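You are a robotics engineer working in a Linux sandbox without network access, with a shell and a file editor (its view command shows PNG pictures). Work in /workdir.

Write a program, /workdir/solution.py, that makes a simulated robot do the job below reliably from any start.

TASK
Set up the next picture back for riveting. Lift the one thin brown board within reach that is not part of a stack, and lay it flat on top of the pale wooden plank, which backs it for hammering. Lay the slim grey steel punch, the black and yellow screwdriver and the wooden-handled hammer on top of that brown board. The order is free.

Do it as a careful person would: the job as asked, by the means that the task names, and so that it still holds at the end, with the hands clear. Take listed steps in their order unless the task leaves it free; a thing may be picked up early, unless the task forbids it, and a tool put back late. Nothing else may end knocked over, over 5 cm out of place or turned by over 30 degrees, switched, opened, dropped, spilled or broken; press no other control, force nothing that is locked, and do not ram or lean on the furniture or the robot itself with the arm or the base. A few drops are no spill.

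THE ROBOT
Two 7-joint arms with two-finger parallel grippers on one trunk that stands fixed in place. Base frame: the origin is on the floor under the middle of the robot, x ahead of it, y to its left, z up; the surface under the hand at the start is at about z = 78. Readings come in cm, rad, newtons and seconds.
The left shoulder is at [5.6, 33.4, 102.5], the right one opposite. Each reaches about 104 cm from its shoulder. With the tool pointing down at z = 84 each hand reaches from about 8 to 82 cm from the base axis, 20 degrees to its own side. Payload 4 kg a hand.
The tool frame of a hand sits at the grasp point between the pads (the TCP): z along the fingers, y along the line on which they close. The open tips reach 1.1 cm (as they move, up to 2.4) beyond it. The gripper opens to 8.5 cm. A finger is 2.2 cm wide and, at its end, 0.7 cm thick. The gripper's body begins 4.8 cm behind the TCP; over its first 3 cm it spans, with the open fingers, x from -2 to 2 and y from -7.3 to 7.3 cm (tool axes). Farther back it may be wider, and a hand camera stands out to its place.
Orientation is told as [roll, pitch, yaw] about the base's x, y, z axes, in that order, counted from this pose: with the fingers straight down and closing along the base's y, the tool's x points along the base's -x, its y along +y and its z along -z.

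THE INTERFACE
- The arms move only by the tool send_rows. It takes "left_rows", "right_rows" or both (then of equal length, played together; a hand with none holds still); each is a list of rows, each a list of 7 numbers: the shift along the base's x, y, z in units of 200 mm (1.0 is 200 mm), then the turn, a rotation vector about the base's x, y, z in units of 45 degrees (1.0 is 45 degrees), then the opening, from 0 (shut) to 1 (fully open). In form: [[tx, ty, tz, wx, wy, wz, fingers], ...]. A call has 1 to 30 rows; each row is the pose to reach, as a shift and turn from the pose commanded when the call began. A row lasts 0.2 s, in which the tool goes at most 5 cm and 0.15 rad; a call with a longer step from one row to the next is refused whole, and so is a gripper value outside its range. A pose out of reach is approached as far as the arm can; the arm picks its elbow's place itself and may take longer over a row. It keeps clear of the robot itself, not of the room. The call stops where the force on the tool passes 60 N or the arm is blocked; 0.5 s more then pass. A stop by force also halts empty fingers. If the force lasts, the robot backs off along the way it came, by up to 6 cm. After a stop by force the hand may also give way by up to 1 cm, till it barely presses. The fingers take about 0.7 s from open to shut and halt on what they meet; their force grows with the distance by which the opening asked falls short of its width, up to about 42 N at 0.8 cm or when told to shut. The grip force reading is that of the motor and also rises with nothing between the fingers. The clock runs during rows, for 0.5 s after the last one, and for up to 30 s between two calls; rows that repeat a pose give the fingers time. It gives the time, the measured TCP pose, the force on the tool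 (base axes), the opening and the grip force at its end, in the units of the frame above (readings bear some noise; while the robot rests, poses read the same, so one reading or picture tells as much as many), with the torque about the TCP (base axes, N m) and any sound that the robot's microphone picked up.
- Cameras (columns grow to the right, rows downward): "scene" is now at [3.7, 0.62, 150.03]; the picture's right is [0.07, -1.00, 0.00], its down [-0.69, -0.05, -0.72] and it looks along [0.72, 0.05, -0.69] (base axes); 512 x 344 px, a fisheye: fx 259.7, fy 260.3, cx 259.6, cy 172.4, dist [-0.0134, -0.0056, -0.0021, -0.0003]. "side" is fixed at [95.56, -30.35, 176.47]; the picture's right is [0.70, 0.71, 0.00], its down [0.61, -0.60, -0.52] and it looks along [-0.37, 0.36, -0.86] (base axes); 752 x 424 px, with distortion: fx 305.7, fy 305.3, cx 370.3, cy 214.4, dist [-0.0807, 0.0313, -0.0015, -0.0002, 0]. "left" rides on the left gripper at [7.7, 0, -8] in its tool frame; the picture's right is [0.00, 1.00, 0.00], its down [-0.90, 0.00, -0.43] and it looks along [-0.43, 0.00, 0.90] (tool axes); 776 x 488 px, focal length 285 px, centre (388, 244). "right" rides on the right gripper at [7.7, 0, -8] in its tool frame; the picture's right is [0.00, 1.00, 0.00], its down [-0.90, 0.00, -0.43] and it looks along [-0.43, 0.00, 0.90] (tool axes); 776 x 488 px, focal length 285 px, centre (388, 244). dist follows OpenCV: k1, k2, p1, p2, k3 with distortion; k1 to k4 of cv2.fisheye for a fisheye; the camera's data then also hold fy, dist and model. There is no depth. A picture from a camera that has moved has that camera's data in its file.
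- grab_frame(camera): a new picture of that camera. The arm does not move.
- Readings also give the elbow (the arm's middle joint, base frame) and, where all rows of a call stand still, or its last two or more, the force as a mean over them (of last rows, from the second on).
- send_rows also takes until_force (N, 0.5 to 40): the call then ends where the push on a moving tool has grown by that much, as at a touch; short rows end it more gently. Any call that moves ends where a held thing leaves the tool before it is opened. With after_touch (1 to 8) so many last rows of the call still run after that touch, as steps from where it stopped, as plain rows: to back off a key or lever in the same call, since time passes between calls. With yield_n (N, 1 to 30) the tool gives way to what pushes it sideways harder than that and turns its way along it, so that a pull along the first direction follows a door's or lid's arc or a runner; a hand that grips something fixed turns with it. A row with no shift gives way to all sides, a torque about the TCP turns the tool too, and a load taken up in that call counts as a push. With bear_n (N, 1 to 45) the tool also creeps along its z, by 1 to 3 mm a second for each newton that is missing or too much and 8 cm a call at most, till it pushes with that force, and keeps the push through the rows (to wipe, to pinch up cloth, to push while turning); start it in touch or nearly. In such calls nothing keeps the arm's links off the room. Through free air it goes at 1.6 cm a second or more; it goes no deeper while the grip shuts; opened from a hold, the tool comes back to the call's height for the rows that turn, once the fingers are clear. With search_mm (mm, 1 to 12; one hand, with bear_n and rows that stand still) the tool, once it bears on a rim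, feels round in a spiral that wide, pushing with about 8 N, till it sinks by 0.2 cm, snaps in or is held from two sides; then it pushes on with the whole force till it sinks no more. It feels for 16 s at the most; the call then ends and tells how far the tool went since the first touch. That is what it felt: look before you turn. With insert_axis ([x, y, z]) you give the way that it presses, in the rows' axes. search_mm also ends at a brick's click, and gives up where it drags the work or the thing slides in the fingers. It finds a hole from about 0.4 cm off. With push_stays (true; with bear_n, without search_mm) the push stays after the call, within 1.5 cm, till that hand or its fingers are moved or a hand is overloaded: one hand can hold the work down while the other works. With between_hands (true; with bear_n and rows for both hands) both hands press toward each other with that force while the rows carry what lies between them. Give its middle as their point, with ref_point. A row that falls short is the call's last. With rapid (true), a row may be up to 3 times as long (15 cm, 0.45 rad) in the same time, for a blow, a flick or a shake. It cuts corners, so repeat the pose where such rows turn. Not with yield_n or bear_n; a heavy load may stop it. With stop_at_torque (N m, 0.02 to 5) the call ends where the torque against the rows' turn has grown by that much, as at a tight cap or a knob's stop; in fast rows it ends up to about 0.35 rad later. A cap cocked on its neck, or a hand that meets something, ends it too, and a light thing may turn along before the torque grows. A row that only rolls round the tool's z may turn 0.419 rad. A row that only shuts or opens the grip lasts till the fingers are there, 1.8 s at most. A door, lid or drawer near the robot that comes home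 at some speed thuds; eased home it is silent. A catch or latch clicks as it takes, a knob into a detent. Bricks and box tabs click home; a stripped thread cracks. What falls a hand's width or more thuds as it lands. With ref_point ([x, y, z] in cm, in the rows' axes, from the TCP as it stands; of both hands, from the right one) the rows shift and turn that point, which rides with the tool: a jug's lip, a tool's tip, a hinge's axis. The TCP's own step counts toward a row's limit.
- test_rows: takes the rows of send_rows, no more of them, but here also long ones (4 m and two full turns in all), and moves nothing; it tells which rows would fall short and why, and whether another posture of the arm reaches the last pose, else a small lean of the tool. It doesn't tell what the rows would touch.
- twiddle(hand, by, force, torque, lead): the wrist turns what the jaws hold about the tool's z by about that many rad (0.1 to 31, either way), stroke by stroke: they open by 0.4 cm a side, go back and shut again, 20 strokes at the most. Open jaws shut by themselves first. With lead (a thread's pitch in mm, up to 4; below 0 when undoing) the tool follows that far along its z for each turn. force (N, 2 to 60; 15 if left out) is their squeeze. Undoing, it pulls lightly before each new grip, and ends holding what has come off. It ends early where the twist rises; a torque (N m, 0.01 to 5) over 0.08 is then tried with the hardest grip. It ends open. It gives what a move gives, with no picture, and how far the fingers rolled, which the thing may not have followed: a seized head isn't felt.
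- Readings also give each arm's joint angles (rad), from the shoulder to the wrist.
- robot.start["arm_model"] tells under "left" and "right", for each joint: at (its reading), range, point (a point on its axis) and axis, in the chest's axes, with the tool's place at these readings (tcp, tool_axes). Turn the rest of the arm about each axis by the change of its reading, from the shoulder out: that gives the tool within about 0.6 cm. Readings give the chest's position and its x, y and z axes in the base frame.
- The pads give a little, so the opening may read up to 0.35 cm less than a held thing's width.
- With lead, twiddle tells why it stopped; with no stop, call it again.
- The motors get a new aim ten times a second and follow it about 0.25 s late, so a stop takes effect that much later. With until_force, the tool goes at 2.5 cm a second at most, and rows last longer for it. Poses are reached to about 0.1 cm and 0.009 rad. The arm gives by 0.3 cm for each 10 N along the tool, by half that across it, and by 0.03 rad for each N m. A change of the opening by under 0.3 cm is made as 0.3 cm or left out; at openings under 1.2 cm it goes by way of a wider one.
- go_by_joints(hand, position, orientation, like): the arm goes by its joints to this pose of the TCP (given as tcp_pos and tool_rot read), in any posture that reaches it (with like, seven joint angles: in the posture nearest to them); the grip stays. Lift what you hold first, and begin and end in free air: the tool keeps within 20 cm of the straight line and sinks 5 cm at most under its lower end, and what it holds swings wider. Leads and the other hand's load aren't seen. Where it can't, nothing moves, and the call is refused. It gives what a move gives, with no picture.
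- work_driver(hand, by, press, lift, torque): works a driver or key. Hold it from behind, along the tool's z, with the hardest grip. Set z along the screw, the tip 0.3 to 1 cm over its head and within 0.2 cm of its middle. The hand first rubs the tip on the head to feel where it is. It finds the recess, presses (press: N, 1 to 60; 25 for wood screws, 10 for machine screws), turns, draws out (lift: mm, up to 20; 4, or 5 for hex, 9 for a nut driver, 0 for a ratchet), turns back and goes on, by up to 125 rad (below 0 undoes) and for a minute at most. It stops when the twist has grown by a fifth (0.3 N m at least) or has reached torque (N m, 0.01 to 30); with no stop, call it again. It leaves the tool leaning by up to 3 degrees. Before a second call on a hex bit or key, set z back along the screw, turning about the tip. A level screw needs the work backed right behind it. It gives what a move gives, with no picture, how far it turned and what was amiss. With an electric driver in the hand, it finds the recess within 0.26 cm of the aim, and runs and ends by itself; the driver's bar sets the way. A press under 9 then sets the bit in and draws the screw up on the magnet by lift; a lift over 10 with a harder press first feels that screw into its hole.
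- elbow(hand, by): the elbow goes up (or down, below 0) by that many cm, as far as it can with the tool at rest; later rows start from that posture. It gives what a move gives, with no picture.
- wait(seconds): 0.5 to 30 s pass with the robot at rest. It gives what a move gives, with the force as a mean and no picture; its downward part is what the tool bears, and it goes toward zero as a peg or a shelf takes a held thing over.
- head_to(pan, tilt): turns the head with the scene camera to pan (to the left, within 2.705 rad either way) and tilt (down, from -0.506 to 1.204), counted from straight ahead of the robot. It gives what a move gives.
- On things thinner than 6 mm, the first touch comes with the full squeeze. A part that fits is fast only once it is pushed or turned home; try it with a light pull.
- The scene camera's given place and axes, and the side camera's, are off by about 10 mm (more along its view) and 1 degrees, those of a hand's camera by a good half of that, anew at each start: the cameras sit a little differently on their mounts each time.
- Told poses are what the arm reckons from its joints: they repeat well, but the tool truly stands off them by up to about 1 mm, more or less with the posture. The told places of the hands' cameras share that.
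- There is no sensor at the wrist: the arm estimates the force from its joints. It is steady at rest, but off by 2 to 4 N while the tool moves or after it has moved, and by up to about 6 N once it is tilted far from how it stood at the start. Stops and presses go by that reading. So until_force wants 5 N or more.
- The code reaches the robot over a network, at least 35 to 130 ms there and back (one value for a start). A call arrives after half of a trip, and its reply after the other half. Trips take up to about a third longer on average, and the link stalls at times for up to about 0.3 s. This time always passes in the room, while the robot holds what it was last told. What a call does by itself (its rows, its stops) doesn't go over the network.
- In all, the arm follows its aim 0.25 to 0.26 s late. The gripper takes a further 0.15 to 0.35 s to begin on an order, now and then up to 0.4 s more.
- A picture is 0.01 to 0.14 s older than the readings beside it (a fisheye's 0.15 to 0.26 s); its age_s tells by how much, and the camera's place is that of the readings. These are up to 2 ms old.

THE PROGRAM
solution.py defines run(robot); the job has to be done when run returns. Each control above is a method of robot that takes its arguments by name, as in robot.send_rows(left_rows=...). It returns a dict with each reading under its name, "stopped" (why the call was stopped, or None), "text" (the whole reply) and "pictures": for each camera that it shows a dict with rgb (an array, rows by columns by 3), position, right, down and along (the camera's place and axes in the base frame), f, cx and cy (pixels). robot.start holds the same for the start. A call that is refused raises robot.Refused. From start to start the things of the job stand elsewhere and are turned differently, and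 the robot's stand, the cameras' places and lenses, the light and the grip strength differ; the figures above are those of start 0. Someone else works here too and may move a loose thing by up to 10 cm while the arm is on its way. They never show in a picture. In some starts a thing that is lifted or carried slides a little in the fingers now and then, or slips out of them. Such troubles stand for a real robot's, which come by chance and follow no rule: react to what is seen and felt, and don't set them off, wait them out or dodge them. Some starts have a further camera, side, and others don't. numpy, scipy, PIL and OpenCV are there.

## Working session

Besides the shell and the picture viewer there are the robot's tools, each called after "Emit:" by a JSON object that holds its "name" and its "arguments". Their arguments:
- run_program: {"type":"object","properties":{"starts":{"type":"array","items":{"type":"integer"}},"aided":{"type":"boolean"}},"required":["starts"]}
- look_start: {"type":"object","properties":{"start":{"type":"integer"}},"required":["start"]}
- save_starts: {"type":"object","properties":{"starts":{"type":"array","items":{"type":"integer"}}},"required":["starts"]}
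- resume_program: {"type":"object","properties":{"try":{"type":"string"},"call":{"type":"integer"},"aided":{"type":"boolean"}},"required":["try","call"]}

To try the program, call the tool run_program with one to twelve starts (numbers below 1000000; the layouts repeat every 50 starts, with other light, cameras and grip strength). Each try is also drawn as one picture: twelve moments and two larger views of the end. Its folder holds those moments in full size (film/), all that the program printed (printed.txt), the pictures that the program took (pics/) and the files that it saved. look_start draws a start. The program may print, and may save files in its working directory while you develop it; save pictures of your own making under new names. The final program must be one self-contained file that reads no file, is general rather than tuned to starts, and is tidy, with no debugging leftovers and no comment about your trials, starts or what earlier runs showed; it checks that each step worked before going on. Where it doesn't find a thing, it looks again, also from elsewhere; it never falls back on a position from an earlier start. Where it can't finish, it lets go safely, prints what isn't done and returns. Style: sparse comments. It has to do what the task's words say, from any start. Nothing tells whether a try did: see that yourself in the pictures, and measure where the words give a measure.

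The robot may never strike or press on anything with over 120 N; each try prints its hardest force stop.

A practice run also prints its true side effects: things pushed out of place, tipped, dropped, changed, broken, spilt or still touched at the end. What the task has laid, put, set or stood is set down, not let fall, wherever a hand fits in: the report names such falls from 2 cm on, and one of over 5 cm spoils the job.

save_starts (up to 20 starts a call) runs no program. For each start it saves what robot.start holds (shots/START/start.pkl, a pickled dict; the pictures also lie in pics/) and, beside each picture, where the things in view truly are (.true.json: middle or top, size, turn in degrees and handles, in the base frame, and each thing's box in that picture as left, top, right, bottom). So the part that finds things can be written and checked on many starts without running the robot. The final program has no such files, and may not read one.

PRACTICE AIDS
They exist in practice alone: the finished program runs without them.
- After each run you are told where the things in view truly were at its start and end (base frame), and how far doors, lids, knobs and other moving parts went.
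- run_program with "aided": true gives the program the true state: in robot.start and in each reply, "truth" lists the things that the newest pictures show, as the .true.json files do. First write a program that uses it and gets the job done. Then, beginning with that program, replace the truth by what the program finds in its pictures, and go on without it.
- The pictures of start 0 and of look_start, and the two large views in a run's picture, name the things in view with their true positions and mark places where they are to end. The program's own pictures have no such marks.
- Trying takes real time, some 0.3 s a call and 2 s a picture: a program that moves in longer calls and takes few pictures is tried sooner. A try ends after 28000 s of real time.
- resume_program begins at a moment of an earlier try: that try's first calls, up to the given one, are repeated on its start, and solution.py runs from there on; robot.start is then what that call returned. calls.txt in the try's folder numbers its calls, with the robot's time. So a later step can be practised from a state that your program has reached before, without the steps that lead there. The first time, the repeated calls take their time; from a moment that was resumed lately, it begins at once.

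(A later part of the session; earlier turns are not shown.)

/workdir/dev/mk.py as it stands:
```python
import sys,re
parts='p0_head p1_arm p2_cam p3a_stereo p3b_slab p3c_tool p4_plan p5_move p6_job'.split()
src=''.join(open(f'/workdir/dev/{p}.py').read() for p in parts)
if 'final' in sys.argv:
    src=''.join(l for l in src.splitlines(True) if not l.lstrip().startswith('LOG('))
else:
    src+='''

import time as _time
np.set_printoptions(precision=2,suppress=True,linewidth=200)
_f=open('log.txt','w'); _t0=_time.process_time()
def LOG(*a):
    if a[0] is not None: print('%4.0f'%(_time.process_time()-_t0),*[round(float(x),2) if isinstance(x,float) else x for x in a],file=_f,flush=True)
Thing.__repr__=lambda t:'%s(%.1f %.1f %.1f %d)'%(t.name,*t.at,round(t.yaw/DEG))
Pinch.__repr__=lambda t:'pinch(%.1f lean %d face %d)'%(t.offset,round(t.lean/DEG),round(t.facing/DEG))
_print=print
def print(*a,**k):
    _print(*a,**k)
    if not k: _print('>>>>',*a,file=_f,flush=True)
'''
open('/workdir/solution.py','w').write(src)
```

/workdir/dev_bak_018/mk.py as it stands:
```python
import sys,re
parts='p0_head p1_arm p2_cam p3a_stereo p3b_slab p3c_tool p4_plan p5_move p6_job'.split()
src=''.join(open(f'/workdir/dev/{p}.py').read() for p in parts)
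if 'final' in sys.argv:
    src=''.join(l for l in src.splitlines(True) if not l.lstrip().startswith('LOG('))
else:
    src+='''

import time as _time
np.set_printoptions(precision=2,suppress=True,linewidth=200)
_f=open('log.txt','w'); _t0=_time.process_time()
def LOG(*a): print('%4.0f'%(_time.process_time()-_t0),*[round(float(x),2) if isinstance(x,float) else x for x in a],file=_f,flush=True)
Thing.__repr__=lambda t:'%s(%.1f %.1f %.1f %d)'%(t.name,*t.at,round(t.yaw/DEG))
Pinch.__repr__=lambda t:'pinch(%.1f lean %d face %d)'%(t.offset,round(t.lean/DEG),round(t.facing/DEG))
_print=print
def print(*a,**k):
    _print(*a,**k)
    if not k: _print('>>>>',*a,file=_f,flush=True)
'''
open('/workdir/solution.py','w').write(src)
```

```bash
cd /workdir && sed -n 900,1230p solution.py
```

```text
                hand = along(poses, hand_spheres(width))
                widths[width] = (2 * crowding(room.gap(hand), 0.3, 2.0) + 1.5 * crowding(itself.gap(hand), 0.25, 1.6)
                                 + 0.02 * width)
            width = min(widths, key=widths.get)
            options.append((cost + widths[width], pinch, skew * DEG, width))
    return sorted((o for o in options if o[0] < np.inf), key=lambda o: o[0])


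def best_spot(arm, room, pinch, spots):
    """The cheapest of the (cost, thing) spots at which this grip can lay the tool, as (cost, thing)."""
    best = np.inf, None
    for cost, spot in spots:
        if cost >= best[0]:
            break
        poses = column(*pinch.pose(spot))
        cost += 2 * strain(arm, poses[::5])
        if cost < best[0]:
            hand = along(poses, hand_spheres(TOOLS[spot.name].thickness + 1.4))
            cost += crowding(room.gap(hand), 0.5, 1.5) + crowding(room.gap(spot.balls()), 0.8, 2.0)
            best = min(best, (cost, spot), key=lambda b: b[0])
    return best


def plan_transfer(arm, room, thing, spots, room_there):
    """A grip and a spot that suit each other, as (pinch, skew, opening, spot)."""
    best, known = (np.inf,), {}
    for cost, pinch, skew, width in rank_grips(arm, room, thing):
        if cost >= best[0]:
            break
        if pinch not in known:
            known[pinch] = best_spot(arm, room_there, pinch, spots)
        best = min(best, (cost + known[pinch][0], pinch, skew, width, known[pinch][1]), key=lambda b: b[0])
    need(best[0] < np.inf, f"found no way to move the {thing.name}")
    return best[1:]


def spots_on_board(name, board, plank):
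    """Places on the board over the plank, by rising cost; each tool prefers a lane of its own."""
    tool, spots = TOOLS[name], []
    middle = ((plank.at - board.at) @ board.axes)[0]
    for u, v, yaw in itertools.product(np.arange(-8, 8.1, 2), np.arange(-4.5, 4.6, 1.5),
                                       (0, 15, -15, 30, -30, 180, 165, 195, 150, 210)):
        at = board.at + board.axes @ [middle + u, tool.lane + v, SLABS["board"][2]]
        spot = Thing(name, at, board.yaw + yaw * DEG)
        support = plank.inset(at + heading(spot.yaw) * tool.grips[0])
        cost = (crowding(board.inset(spot.balls()).min(), 2.0, 3.0) + crowding(support, 1.0, 3.5)
                + 0.05 * abs(u) + 0.6 * abs(v) + 0.06 * abs(wrap(yaw, 180)))
        spots.append((cost, spot))
    return sorted((s for s in spots if s[0] < np.inf), key=lambda s: s[0])


def board_grip(board, skew):
    """The pose that pinches the board's near end; the board's yaw points to its far end."""
    rot = sideways(board.yaw + skew)
    length, _, thickness = SLABS["board"]
    return board.at + board.axes @ [-length / 2, 0, thickness / 2] + rot[:, 2] * (1.0 - 1.1 * abs(np.tan(skew))), rot


def laying(board, skew):
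    """The stages of laying the board down: its far end first, then its near end let down on the lower finger."""
    p, rot = board_grip(board, skew)
    far = board.at + board.axes[:, 0] * SLABS["board"][0] / 2
    tilt = turn(board.axes[:, 1] * 11 * DEG)
    p, rot = np.r_[far[:2], BENCH + 0.2] + tilt @ (p - far) - board.axes[:, 0] * 0.7, tilt @ rot
    rest = np.array([0, LAY_OPENING / 2, -1.0])
    corner = np.array([0, LAY_OPENING / 2 + 0.7, tip_depth(LAY_OPENING)])
    steep = sideways(bearing(rot[:, 2]), 40 * DEG)
    start = p + rot @ rest
    end = np.r_[start[:2], BENCH + 0.25 + (steep @ (rest - corner))[2]]
    lower = [(a - r @ rest, r) for a, r in straight(start, rot, end, steep, 0.6, 0.06)]
    out = lower[-1][0] - heading(bearing(rot[:, 2])) * 4.5
    return (p, rot), lower, (out, steep)


def grip_route(board, skew):
    """The poses on the way to pinching and lifting the board."""
    p, rot = board_grip(board, skew)
    return [(p - rot[:, 2] * 7 + UP * 12, rot), (p - rot[:, 2] * 7, rot), (p, rot), (p + UP * 5, rot)]


def board_skews(arm, room, board):
    """The cost of each angle at which the hand can take the board."""
    costs = {}
    for skew in np.arange(-30, 31, 10) * DEG:
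        poses = grip_route(board, skew)
        costs[skew] = ((skew / (25 * DEG)) ** 2 + 3 * strain(arm, poses)
                       + 2 * crowding(room.clearance(along(poses, hand_spheres(PINCH_OPENING))), 0.4, 2.0))
    return {skew: cost for skew, cost in costs.items() if cost < np.inf}


def laying_route(board, skew):
    rest, lower, out = laying(board, skew)
    return [(rest[0] + UP * 7, rest[1]), rest, lower[len(lower) // 2], lower[-1], out, (out[0] + UP * 12, out[1])]


def airspace(board):
    sheet = board.balls()
    return np.vstack([sheet + [0, 0, h, 0] for h in (-0.8, 2, 5, 8)])


def plan_laying(arm, room, plank, skews):
    """The best way to lay the board on the plank, as (cost, skew, the laid board)."""
    options = []
    for yaw, u, v in itertools.product([wrap(plank.yaw, np.pi / 2) / DEG + 90, *range(50, 141, 6)],
                                       (0, 2, -2, 4, -4, 6, -6), (0, 1.5, -1.5, 3, -3)):
        laid = Thing("board", plank.at + turn(UP * yaw * DEG) @ [u, v, SLABS["plank"][2]], yaw * DEG)
        askew = abs(wrap(laid.yaw - plank.yaw, np.pi / 2))
        cost = (0.25 * abs(u) + 0.4 * abs(v) + 1.5 * min(askew / (20 * DEG), 1) + abs(np.sin(laid.yaw - plank.yaw))
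                + crowding(plank.inset(laid.at), 4.5, 7.0) + crowding(-plank.inset(board_grip(laid, 0)[0]), 2.0, 4.0))
        options.append((cost, laid))
    best = np.inf, None, None
    for cost, laid in sorted(options, key=lambda o: o[0]):
        if cost >= best[0]:
            break
        cost += 3 * crowding(room.gap(airspace(laid)), 0.7, 2.5)
        for skew, extra in skews.items() if cost < best[0] else ():
            poses = laying_route(laid, skew)
            total = cost + extra + 3 * strain(arm, poses)
            if total < best[0]:
                total += 2 * crowding(room.gap(along(poses, hand_spheres(LAY_OPENING))), 0.4, 2.0)
                best = min(best, (total, skew, laid), key=lambda b: b[0])
    return best


def spots_on_bench(thing, nearest_x):
    """Places on the bench to set a tool aside, nearest first; the bench is known to reach as near as nearest_x."""
    spots = [(0.05 * np.hypot(dx, dy) + 0.002 * abs(turned),
              Thing(thing.name, thing.at + [dx, dy, 0], thing.yaw + turned * DEG))
             for dx, dy, turned in itertools.product(range(-12, 21, 4), range(-28, 29, 4), (0, 45, -45, 90, -90))]
    return sorted((s for s in spots if s[1].balls()[:, 0].min() > nearest_x), key=lambda s: s[0])


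def viewpoint(arm, room, point, distance, azimuth_cost):
    """A pose from which the hand's camera looks down on a point."""
    options = []
    for azimuth, lean, extra in itertools.product(np.arange(-180, 180, 15) * DEG, np.arange(15, 61, 15) * DEG, (0, 8)):
        rot = aim(azimuth, lean)
        p = point - rot @ (LENS + SIGHT * (distance + extra))
        poses = [(p + rot[:, 1] * side * BASELINE, rot) for side in (-0.5, 0.5)]
        cost = (2 * strain(arm, poses) + 2 * lean + 0.1 * extra + azimuth_cost(azimuth)
                + 0.1 * np.linalg.norm(turn_of(rot @ arm.rot.T)))
        if cost < np.inf:
            hand = along(poses, hand_spheres(FULL_OPEN))
            over_unknown = (hand[:, 2] - hand[:, 3])[np.abs(hand[:, 1]) > SURVEYED].min(initial=np.inf) - BENCH - 16
            options.append((cost + crowding(min(room.clearance(hand), over_unknown), 3.0, 6.0), p, rot))
    cost, p, rot = min(options, key=lambda o: o[0], default=(np.inf, None, None))
    need(cost < np.inf, "found no place to look from")
    return p, rot


# ---------------------------------------------------------------- moving

def park(arm):
    """Swing the idle left arm out of the way."""
    offset = arm.p - arm.shoulder
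    start, swing, radius = bearing(offset), 60 * DEG - bearing(offset), np.hypot(*offset[:2])
    shares = np.linspace(0, 1, int(abs(swing) / 0.1) + 9)[1:]
    arm.play([(arm.shoulder + heading(start + swing * k) * (radius + (35 - radius) * k)
               + UP * (offset[2] + (11 - offset[2]) * min(1, 2 * k)), turn(UP * swing * k) @ arm.rot) for k in shares])


def travel(arm, room, p, rot, width=None, load=NOTHING):
    """Move through free air to a pose, arching over what is in the way; tells whether the hand got there."""
    q = arm.posture(p, rot, slack=0.35)
    need(q is not None, "a pose is out of reach")
    width = arm.width if width is None else width
    body = np.vstack([hand_spheres(max(width, arm.width, 2.0)), load])
    margin = lambda poses: room.clearance(along(poses, body))
    for _ in range(2):
        wanted = min(3.0 if len(load) else 5.0, margin([(arm.p, arm.rot), (p, rot)]) - 0.7)
        path = max((arm.sweep(q, p, rot, arch) for arch in (0, 0.05, 0.1, 0.15, 0.22, 0.32, 0.45)),
                   key=lambda poses: min(margin(poses), wanted))
        arrived = arm.play(path, width)
        need(not arm.stopped, "the hand was stopped on its way")
        if arrived:
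            break
    return arm.settle(q, p, rot)


def touch(arm, depth, force=6.0):
    """Feel down by at most `depth`; the height at which the hand met something, or None."""
    arm.line(arm.p - UP * depth, step=0.12, until_force=force)
    return arm.at[0][2] if arm.stopped else None


def holds(arm, name):
    thickness = TOOLS[name].thickness if name in TOOLS else SLABS[name][2]
    return max(0.12, thickness - 0.5) < arm.gap < thickness + 0.6


def grasp(arm, thing, pinch, skew):
    """Close on a tool from just above it; returns how far over the planned height it was taken."""
    p, rot = pinch.pose(thing, skew)
    shorter = (tip_depth(TOOLS[thing.name].thickness) - tip_depth(arm.width)) * np.cos(pinch.lean)
    need(arm.line(p + UP * 3.5, rot, step=2.0) and arm.line(p + UP * (0.9 - shorter), step=0.5, until_force=9),
         f"a finger met something beside the {thing.name}")
    met = touch(arm, 1.5)
    rise = 0.15 + (0.0 if met is None else met + shorter - p[2])
    need(rise < 0.7, f"the fingers did not get down beside the {thing.name}")
    arm.line(p + UP * rise, rot, step=0.5)
    arm.grip(0)
    need(holds(arm, thing.name), f"the fingers did not close on the {thing.name}")
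    return rise


def lift(arm, room, name, load):
    """Raise a grasped tool; a stretched arm is too weak for that unless it also draws in."""
    start, body = arm.p, np.vstack([hand_spheres(2.0), load])
    inward = unit((arm.shoulder - start) * [1, 1, 0]) * np.clip((0.8 - arm.q[3]) / 0.4, 0, 1)
    margin = lambda way: room.gap(along([(start + way * h, arm.rot) for h in (1, 2, 4, 6.5)], body))
    way = max((UP + inward * k for k in (1, 0.5, 0)), key=lambda way: min(margin(way), 0.8))
    for height, step in ((2.0, 0.7), (6.5, 1.5)):
        arm.line(start + way * height, step=step)
        need(not arm.stopped and holds(arm, name), f"the {name} did not come along")


def put(arm, room, spot, pinch, rise):
    """Lift the grasped tool, carry it over and set it down."""
    p, rot = pinch.pose(spot)
    load = carried(carried(spot.balls(), -p, np.eye(3)), np.zeros(3), rot.T)
    lift(arm, room, spot.name, load)
    need(travel(arm, room, p + UP * 5, rot, load=load), f"the {spot.name} did not get to its place")
    if arm.line(p + UP * (rise + 0.6), step=0.5, until_force=9):
        touch(arm, 0.6)
    need(holds(arm, spot.name), f"the {spot.name} left the fingers")
    arm.grip(TOOLS[spot.name].thickness + 1.4)
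    arm.line(arm.p + UP * 2, step=0.7)
    arm.line(p + UP * 12, rot, step=2.5)


# ---------------------------------------------------------------- the job

# Where the hand stands to survey the bench: (position, azimuth and lean in degrees).
STATIONS = [((44, -34, 108), 145, 10), ((48, -4, 107), 170, 14), ((44, 12, 108), 120, 25), ((44, 30, 108), 80, 35),
            ((58, 12, 110), 0, 28), ((52, -14, 106), -50, 22), ((44, -36, 106), -30, 20), ((74, -26, 106), -10, 35),
            ((84, -4, 105), 15, 45)]
OTHER_STATIONS = [((70, -12, 105), 50, 25), ((66, -34, 104), 10, 15), ((46, -42, 104), -90, 15),
                  ((42, -20, 104), -120, 10), ((40, -4, 104), 90, 15), ((50, 20, 106), 40, 35), ((66, 22, 108), 50, 45)]


def unexplained(tops, things):
    """The raised spots that are no part of these things."""
    for thing in things:
        if thing.name in SLABS:
            own = (thing.inset(tops) > -1.6) & (np.abs(tops[:, 2] - thing.top) < 2.5)
        else:
            balls = thing.balls()
            distance, nearest = cKDTree(balls[:, :2]).query(tops[:, :2])
            own = (distance < balls[nearest, 3] + 1.4) & (tops[:, 2] < balls[nearest, 2] + balls[nearest, 3] + 1.2)
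        tops = tops[~own]
    return tops


def columns(tops):
    """Balls that fill the space from the bench up to each top."""
    layers = [tops[tops[:, 2] - depth > BENCH + 0.4] - UP * (depth + 0.5) for depth in range(22)]
    return np.pad(np.vstack(layers), ((0, 0), (0, 1)), constant_values=0.5)


class Job:
    def __init__(self, robot):
        self.robot, self.arm, self.idle_arm = robot, Arm(robot, "right"), Arm(robot, "left")
        self.mount, self.head_mount = None, np.zeros(6)
        self.things = {}
        self.mapper, self.tops, self.stand = Mapper(), np.zeros((0, 3)), np.zeros((0, 3))
        self.leads = {name: [] for name in TOOLS}
        self.doubts, self.failures = [], []
        self.searches = itertools.cycle((OTHER_STATIONS, STATIONS))
        self.undone = ["board", "screwdriver", "hammer", "punch"]

    # ------------------------------------------------------------ knowing the bench

    def room(self, *without, extra=NOTHING):
        if self.mount is None:
            return Room([], [self.idle_arm.balls()], BENCH + 18)
        things = [thing for name, thing in self.things.items() if name not in without]
        clutter = columns(np.vstack([unexplained(self.tops, self.things.values()), self.stand]))
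        return Room([t for t in things if t.name in SLABS],
                    [self.idle_arm.balls(), clutter, extra, *(t.balls() for t in things if t.name in TOOLS)])

    def update(self, thing):
        """Note a thing's new place, and free its old one."""
        if thing.name in self.things:
            self.tops = unexplained(self.tops, [self.things[thing.name]])
        self.things[thing.name] = thing

    def look(self, camera="right"):
        self.robot.wait(seconds=0.5)
        picture = self.robot.grab_frame(camera=camera)["pictures"][camera]
        if camera == "scene":
            return View(picture, self.head_mount)
        return View(picture, np.zeros(6) if self.mount is None else self.mount, self.arm)

    def scan(self, poses):
        """Take a pair of pictures at each pose, and map what stands up from the bench."""
        pairs = []
        for p, rot in poses:
            travel(self.arm, self.room(), p - rot[:, 1] * BASELINE / 2, rot, FULL_OPEN)
            first = self.look()
            self.arm.line(self.arm.p + self.arm.rot[:, 1] * BASELINE)
            pairs.append((first, self.look()))
        if self.mount is None:
            self.mount = calibrate([first for first, _ in pairs])
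            for view in itertools.chain(*pairs):
                view.set_mount(self.mount)
                view.mask_hand()
        self.tops = np.vstack([self.tops, self.mapper.tops(pairs)])
        return pairs

    def survey(self, stations):
        return self.scan([(np.array(p, float), aim(azimuth * DEG, lean * DEG)) for p, azimuth, lean in stations])

    def inspect(self, point, distance, azimuth_cost=lambda azimuth: 0):
        return self.scan([viewpoint(self.arm, self.room(), point, distance, azimuth_cost)])

    def inspect_tool(self, thing):
        """Look closely along a tool, from another side than in the looks that left a doubt."""
        used = self.doubted_from(thing)
        cost = lambda azimuth: (2 * max(0, 0.7 - abs(np.cos(azimuth - thing.yaw)))
                                + sum(3 * max(0, 0.8 - abs(wrap(azimuth - other))) for other in used))
        return self.inspect(thing.at, 20 + 0.6 * np.ptp(TOOLS[thing.name].balls[:, 0]), cost)

    def doubted_from(self, thing):
        return [azimuth for other, azimuth in self.doubts
                if other.name == thing.name and np.linalg.norm(other.at - thing.at) < 5]

    def inspect_board(self):
        board = self.things["board"]
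        return self.inspect(board.at, 32.0, lambda azimuth: 2 * abs(np.cos(azimuth - board.yaw)))

    def level(self, point, margin=0.0):
```

```bash
cd /workdir && sed -n 1230,1513p solution.py
```

```text
    def level(self, point, margin=0.0):
        """The height of what a tool at this point would lie on."""
        return max((t.top for t in self.things.values()
                    if t.name in SLABS and t.at[2] < BENCH + 3 and t.inset(point) > -margin), default=BENCH)

    def sightings(self, name, pairs, around=None):
        """Places where the views may show a tool, best first, as (score, thing)."""
        others = [t for t in self.things.values() if t.name != name]
        tops = unexplained(self.tops, others)
        for view in itertools.chain(*pairs):
            view.hide_columns(np.vstack([tops[tops[:, 2] > BENCH + 3.5], self.stand]))
            if "board" in self.undone:
                view.hide_slab(self.things["board"])
        tall = tops[tops[:, 2] > BENCH + 2.8 * TOOLS[name].axis_height]
        tools = [t for t in others if t.name in TOOLS]
        taken = cKDTree(np.vstack([ROBOT_BODY[:, :2], tall[:, :2], *(t.balls()[:, :2] for t in tools)]))
        laid = cKDTree(np.vstack([ROBOT_BODY[:, :2], *(t.balls()[:, :2] for t in tools if t.at[2] > BENCH + 1)]))

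        def possible(thing):
            balls, middle = thing.balls(), thing.at + heading(thing.yaw) * TOOLS[name].grips[0]
            levels = [self.level(p, 0.4) for p in balls[[0, -1], :3]] if name == "punch" else [self.level(middle)]
            return (np.allclose(levels, thing.at[2], atol=0.1) and taken.query(balls[:, :2])[0].mean() > 1.5
                    and np.quantile(laid.query(balls[:, :2])[0], 0.2) > 1.0
                    and np.linalg.norm(middle[:2] - self.arm.shoulder[:2]) < 104
                    and middle[0] > 20 and abs(middle[1]) < SURVEYED + 8)

        floors = [BENCH] if "board" in self.undone else [BENCH, self.things["board"].top]
        found = [(score - 0.08 * sum(t.name == name and t.apart(thing) < 4 for t in self.failures), thing)
                 for z in floors for score, thing in find_tools(name, pairs, z, possible, around)]
        found.sort(key=lambda m: -m[0])
        return [m for m in found if m[0] > 0.35]

    def best_lead(self, name):
        return max(((score - 0.1 * len(self.doubted_from(thing)), thing) for score, thing in self.leads[name]),
                   key=lambda m: m[0], default=(0.0, None))

    def follow_up(self, pairs, names):
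        """Keep the places where these tools may be; a convincing one counts as the tool until a close look tells."""
        for name in names:
            self.leads[name] += self.sightings(name, pairs)
            score, thing = self.best_lead(name)
            if score > SURE:
                self.things[name] = thing

    def map_bench(self):
        """Find everything afresh."""
        stale, pairs = len(self.tops), []
        for stations in (STATIONS, OTHER_STATIONS):
            pairs += self.survey(stations)
            views = [pair[i % 2] for i, pair in enumerate(pairs)]
            board = find_slab("board", views, np.arange(BENCH + 1, BENCH + 18, 2.5))
            covered = board and board.at[2] < BENCH + 3 and self.things.get("plank")
            plank = covered or find_slab("plank", views, [BENCH])
            if plank and board:
                break
        need(plank and board, "the board and the plank were not both found")
        self.things = {"plank": plank, "board": board}
        self.tops = unexplained(self.tops[stale:], [plank, board])
        if board.at[2] > BENCH + 3:
            disc = Grid.around(board.at, 6.5, 1.0).points(board.at[2] - 0.5).reshape(-1, 3)
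            self.stand = disc[np.linalg.norm(disc - board.at, axis=1) < 5.8]
        self.leads = {name: [] for name in TOOLS}
        self.follow_up(pairs, TOOLS)

    # ------------------------------------------------------------ the tools

    def locate(self, name):
        """Where a tool is taken to lie; the bench is searched again when no good lead is left."""
        if name not in self.things and self.best_lead(name)[0] < 0.5:
            self.follow_up(self.survey(next(self.searches)), [name])
        if name not in self.things:
            need(self.leads[name], f"the {name} is nowhere to be seen")
            self.things[name] = self.best_lead(name)[1]
        return self.things[name]

    def confirm(self, name, follow=True):
        """Take a close look at the likeliest place of a tool, and return the tool as it lies there."""
        lead = self.locate(name)
        try:
            found = self.sightings(name, self.inspect_tool(lead), lead.at)
            self.leads[name] = found + [m for m in self.leads[name] if np.linalg.norm(m[1].at - lead.at) > 8]
            need(found and found[0][0] > SURE - 0.05 * min(2, len(self.doubted_from(found[0][1]))),
                 f"the {name} is not plain to see where it seemed to be")
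        except Trouble:
            self.doubts.append((self.things.pop(name), bearing(self.arm.rot[:, 0])))
            raise
        self.update(found[0][1])
        if follow and np.linalg.norm(found[0][1].at - lead.at) > 6:
            return self.confirm(name, follow=False)
        return self.things[name]

    def carry(self, name, spots, extra):
        """Pick a tool up and set it down on one of the spots that `spots` gives for it, if it gives any."""
        arm, thing = self.arm, self.confirm(name)
        places = spots(thing)
        if places is None:
            return
        again = any(t.name == name and t.apart(thing) < 1.5 for t in self.failures)
        self.failures.append(thing)
        pinch, skew, width, spot = plan_transfer(arm, self.room(name), thing, places, self.room(name, extra=extra))
        p, rot = pinch.pose(thing, skew)
        need(travel(arm, self.room(), p + UP * 12, rot, width) and arm.line(p + UP * 4.5, step=2.5),
             f"the hand did not get to the {name}")
        score, _ = refine_tool(thing, [self.look()], 1.5)
        need(score > (0.25 if again else 0.38), f"the {name} is no longer between the fingers")
        rise = grasp(arm, thing, pinch, skew)
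        self.failures.pop()
        self.leads[name] = []
        self.tops = unexplained(self.tops, [self.things.pop(name)])
        put(arm, self.room(), spot, pinch, rise)
        self.things[name] = spot

    def let_go(self):
        """Set down whatever is held, open and rise."""
        arm = self.arm
        if arm.width == 0:
            if arm.gap > 0.12 and arm.line(np.r_[arm.p[:2], min(arm.p[2], BENCH + 1.5)], step=0.5, until_force=7):
                touch(arm, 1.5)
            arm.grip(arm.gap + 1.6)
        arm.line(np.r_[arm.p[:2], max(arm.p[2], min(arm.p[2] + 12, BENCH + 15))], step=1.5)

    def move_tool(self, name, spots, extra=NOTHING):
        for _ in range(8):
            try:
                return self.carry(name, spots, extra)
            except Trouble as trouble:
                print(f"Trying again: {trouble}.")
                dropped, below = self.arm.width == 0 and name not in self.things, np.r_[self.arm.p[:2], BENCH]
                self.let_go()
                if dropped:
                    self.follow_up(self.inspect(below, 32.0), [name])
        raise Trouble(f"the {name} could not be moved")

    # ------------------------------------------------------------ the board

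    def plan_board(self, *without):
        room = self.room("board", *without)
        return plan_laying(self.arm, room, self.things["plank"], board_skews(self.arm, room, self.things["board"]))

    def make_room(self):
        """Set aside the tools that lie where the board or the hand has to go."""
        cost, skew, laid = self.plan_board(*TOOLS)
        need(laid, "found no way to lay the board")
        unseen = [name for name in TOOLS if name not in self.things]
        if unseen:
            self.follow_up(self.inspect(laid.at, 32.0), unseen)
        route = grip_route(self.things["board"], skew) + laying_route(laid, skew)
        space = np.vstack([airspace(laid), along(route, hand_spheres(LAY_OPENING))]) + [0, 0, 0, 2.0]
        blocks = lambda thing: Room([], [space]).gap(thing.balls()) < 0
        aside = lambda thing: spots_on_bench(thing, min(laid.at[0], thing.at[0]) - 1) if blocks(thing) else None
        for name in TOOLS:
            if name in self.things and blocks(self.things[name]) and self.plan_board()[0] > cost + 2.5:
                self.move_tool(name, aside, space)

    def take_board(self, skew):
        arm, board = self.arm, self.things["board"]
        above, before, grip, _ = grip_route(board, skew)
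        need(travel(arm, self.room(), *above, PINCH_OPENING), "the hand did not get to the board")
        self.head_mount = align(self.look("scene"), [board, self.things["plank"]])
        need(arm.line(*before), "the hand did not get to the board")
        seen, support, _ = fit_slab(board, [self.look("scene")])
        need(support > 0.4 and seen.apart(board) < 2, "the board is no longer where it was")
        need(arm.line(*grip, step=0.5, until_force=9), "the fingers met the board's edge")
        arm.grip(0)
        need(holds(arm, "board"), "the fingers did not close on the board")
        self.hover_board(board, skew, step=1.0)

    def hover_board(self, place, skew, step=2.5):
        """Hold the board over a place, a little higher than it lay."""
        p, rot = board_grip(place, skew)
        arrived = self.arm.line(np.r_[p[:2], self.things["board"].at[2] + 5], rot, step=step, swing=0.06)
        need(arrived and holds(self.arm, "board"), "the board did not come along")

    def aim_board(self, laid, skew):
        """Bring the board over the plank, allowing for its turning in the fingers and for a shifted plank."""
        self.hover_board(laid, skew)
        view, to_middle = self.look("scene"), (laid.at - self.arm.p) * [1, 1, 0]
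        guesses = [Thing("board", self.arm.p + turn(UP * by) @ to_middle, laid.yaw + by)
                   for by in np.arange(-8, 9, 4) * DEG]
        seen, support, _ = max((fit_slab(guess, [view], free_height=True) for guess in guesses), key=lambda fit: fit[1])
        if support > 0.8:
            skew -= seen.yaw - laid.yaw
        plank = find_slab("plank", [self.look()], [BENCH], least=0.9)
        if plank and plank.apart(self.things["plank"]) > 3:
            self.update(plank)
            laid = plan_laying(self.arm, self.room("board"), plank, {skew: 0})[2]
            need(laid, "found no way to lay the board")
        self.hover_board(laid, skew)
        return laid, skew

    def lay_board(self, laid, skew):
        arm = self.arm
        rest, lower, out = laying(laid, skew)
        need(arm.line(rest[0] + UP * 3, rest[1], step=1.5, swing=0.04) and arm.line(rest[0], step=0.6)
             and holds(arm, "board"), "the board did not get down")
        arm.grip(LAY_OPENING)
        self.things["board"] = laid
        need(arm.play(lower) and arm.line(out[0], step=0.5), "the hand did not get out from under the board")
        arm.line(out[0] + UP * 12)

    def leave_board(self, skew):
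        """Put the board back if it is still held, and draw away from it."""
        arm, board = self.arm, self.things["board"]
        if arm.width == 0 and holds(arm, "board"):
            p, rot = board_grip(board, skew)
            arm.line(np.r_[arm.p[:2], p[2] + 5], step=1.5)
            arm.line(p + UP * 5, rot, step=2.5, swing=0.06)
            arm.line(p, step=0.5, until_force=9)
        arm.grip(PINCH_OPENING)
        arm.line(arm.p - arm.rot[:, 2] * 7, step=1.0)
        arm.line(np.r_[arm.p[:2], max(arm.p[2], BENCH + 22)], step=2.5)

    def board_lies_well(self, pairs):
        board, support, tilt = fit_slab(self.things["board"], pairs[0], free_height=True)
        plank = self.things["plank"]
        if support < 0.5 or tilt > 2 * DEG or abs(board.at[2] - plank.top) > 0.6 or plank.inset(board.at) < 3:
            return False
        self.things["board"] = replace(board, at=np.r_[board.at[:2], plank.top])
        return True

    def move_board(self):
        for _ in range(3):
            self.make_room()
            _, skew, laid = self.plan_board()
            need(laid, "found no way to lay the board")
            try:
                self.take_board(skew)
                self.lay_board(*self.aim_board(laid, skew))
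            except Trouble as trouble:
                print(f"Trying again: {trouble}.")
                self.leave_board(skew)
            if self.board_lies_well(self.inspect_board()):
                return
            self.map_bench()
            if self.board_lies_well(self.inspect_board()):
                return
        raise Trouble("the board could not be laid")

    # ------------------------------------------------------------ all of it

    def is_on_board(self, name, pairs):
        board, expected = self.things["board"], self.things.get(name)
        found = [(score + (0.15 if expected and thing.apart(expected) < 3 else 0), thing)
                 for score, thing in self.sightings(name, pairs, board.at)]
        score, thing = max(found, key=lambda m: m[0], default=(0.0, None))
        if score < SURE:
            return False
        self.update(thing)
        return thing.at[2] > BENCH + 1 and board.inset(thing.balls()).min() > 0.3

    def do(self):
        self.robot.head_to(pan=0.15, tilt=0.93)
        park(self.idle_arm)
        self.arm.line(np.r_[self.arm.p[:2], BENCH + 34])
        self.map_bench()
        vacated = self.things["board"].at * [1, 1, 0] + UP * BENCH
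        self.move_board()
        self.undone.remove("board")
        unseen = [name for name in TOOLS if name not in self.things]
        if unseen:
            self.follow_up([self.inspect(vacated + shift, 32.0)[0] for shift in ([-2, -12, 0], [12, -10, 0])], unseen)
        for _ in range(3):
            for name in self.undone:
                try:
                    self.move_tool(name, lambda thing: spots_on_board(name, self.things["board"], self.things["plank"]))
                except Trouble as trouble:
                    print(f"Leaving it for now: {trouble}.")
            pairs = self.inspect_board()
            if not self.board_lies_well(pairs):
                self.undone.insert(0, "board")
                raise Trouble("the board no longer lies flat on the plank")
            self.undone = [name for name in TOOLS if not self.is_on_board(name, pairs)]
            if not self.undone:
                return


def run(robot):
    job = Job(robot)
    try:
        job.do()
    except Exception as trouble:
        print(f"Stopping: {trouble}.")
        job.let_go()
    print("Not done: " + ", ".join(job.undone) + "." if job.undone else "The board and the three tools are in place.")
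```

```bash
cd /workdir/dev && python mk.py && cat sm.sh lg.sh && grep -c LOG ../solution.py
```

```text
#!/bin/bash
# compact per-start summary of a run
for d in $(ls -d /workdir/runs/$1_start* | sort -t t -k4 -n); do python3 - $d <<'PY'
import sys,re
d=sys.argv[1]; L=open(d+'/log.txt').read().splitlines(); o=[]
for l in L:
    w=l.split()
    if len(w)<2: continue
    if w[1]=='sightings':
        sc=re.findall(r'\((-?[\d.]+), \[(.*?),(.*?),',l)
        if sc:
            p=[float(x) for x in sc[0][1:]]; r=[s[0] for s in sc[1:]]
            o.append(w[2][0]+sc[0][0][1:]+('/'+r[0][1:] if r else ''))
        else: o.append(w[2][0]+'-')
    elif w[1]=='low': o.append('low'+w[2][1:])
    elif w[1]=='down' and abs(float(w[2]))>0.15: o.append('DOWN'+w[2])
    elif w[1]=='at': o.append('z'+re.search(r'([\d.]+) *\]',l).group(1))
    elif w[1]=='travel' and (w[2]!='True' or float(w[3])<1.0): o.append('TR(%s %s)'%(w[2][0],w[3]))
    elif w[1:3]==['board','costs']: o.append('cost%s/%s'%(w[3],w[4]))
    elif w[1]=='held' or w[1]=='laid':
        v=[float(x) for x in re.search(r'\[(.*?)\]',l).group(1).split()]
        if max(map(abs,v))>0.7 or abs(float(w[-3]))>2 or float(w[-2])<0.7: o.append(' '.join(w[1:]).upper())
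    elif w[1]=='head' and (float(w[-2])>0.7 or float(w[-1])<0.7): o.append('HEAD%s/%s'%(w[-2],w[-1]))
    elif w[1]=='laying':
        v=[float(x) for x in re.search(r'\[(.*?)\]',l).group(1).split()]
        if abs(v[0])+abs(v[1])>0.1: o.append('off%.0f'%((v[0]**2+v[1]**2)**.5))
    elif w[0]=='>>>>' and w[1]!='The': o.append('<'+' '.join(w[3:])[-22:]+'>')
print(d.split('start')[1]+':',' '.join(o))
PY
done
#!/bin/bash
# usage: lg.sh run start [pattern]
grep -v "travel True" /workdir/runs/$1_start$2/log.txt | grep -E "${3:-.}" | cut -c1-${4:-170}
19
```

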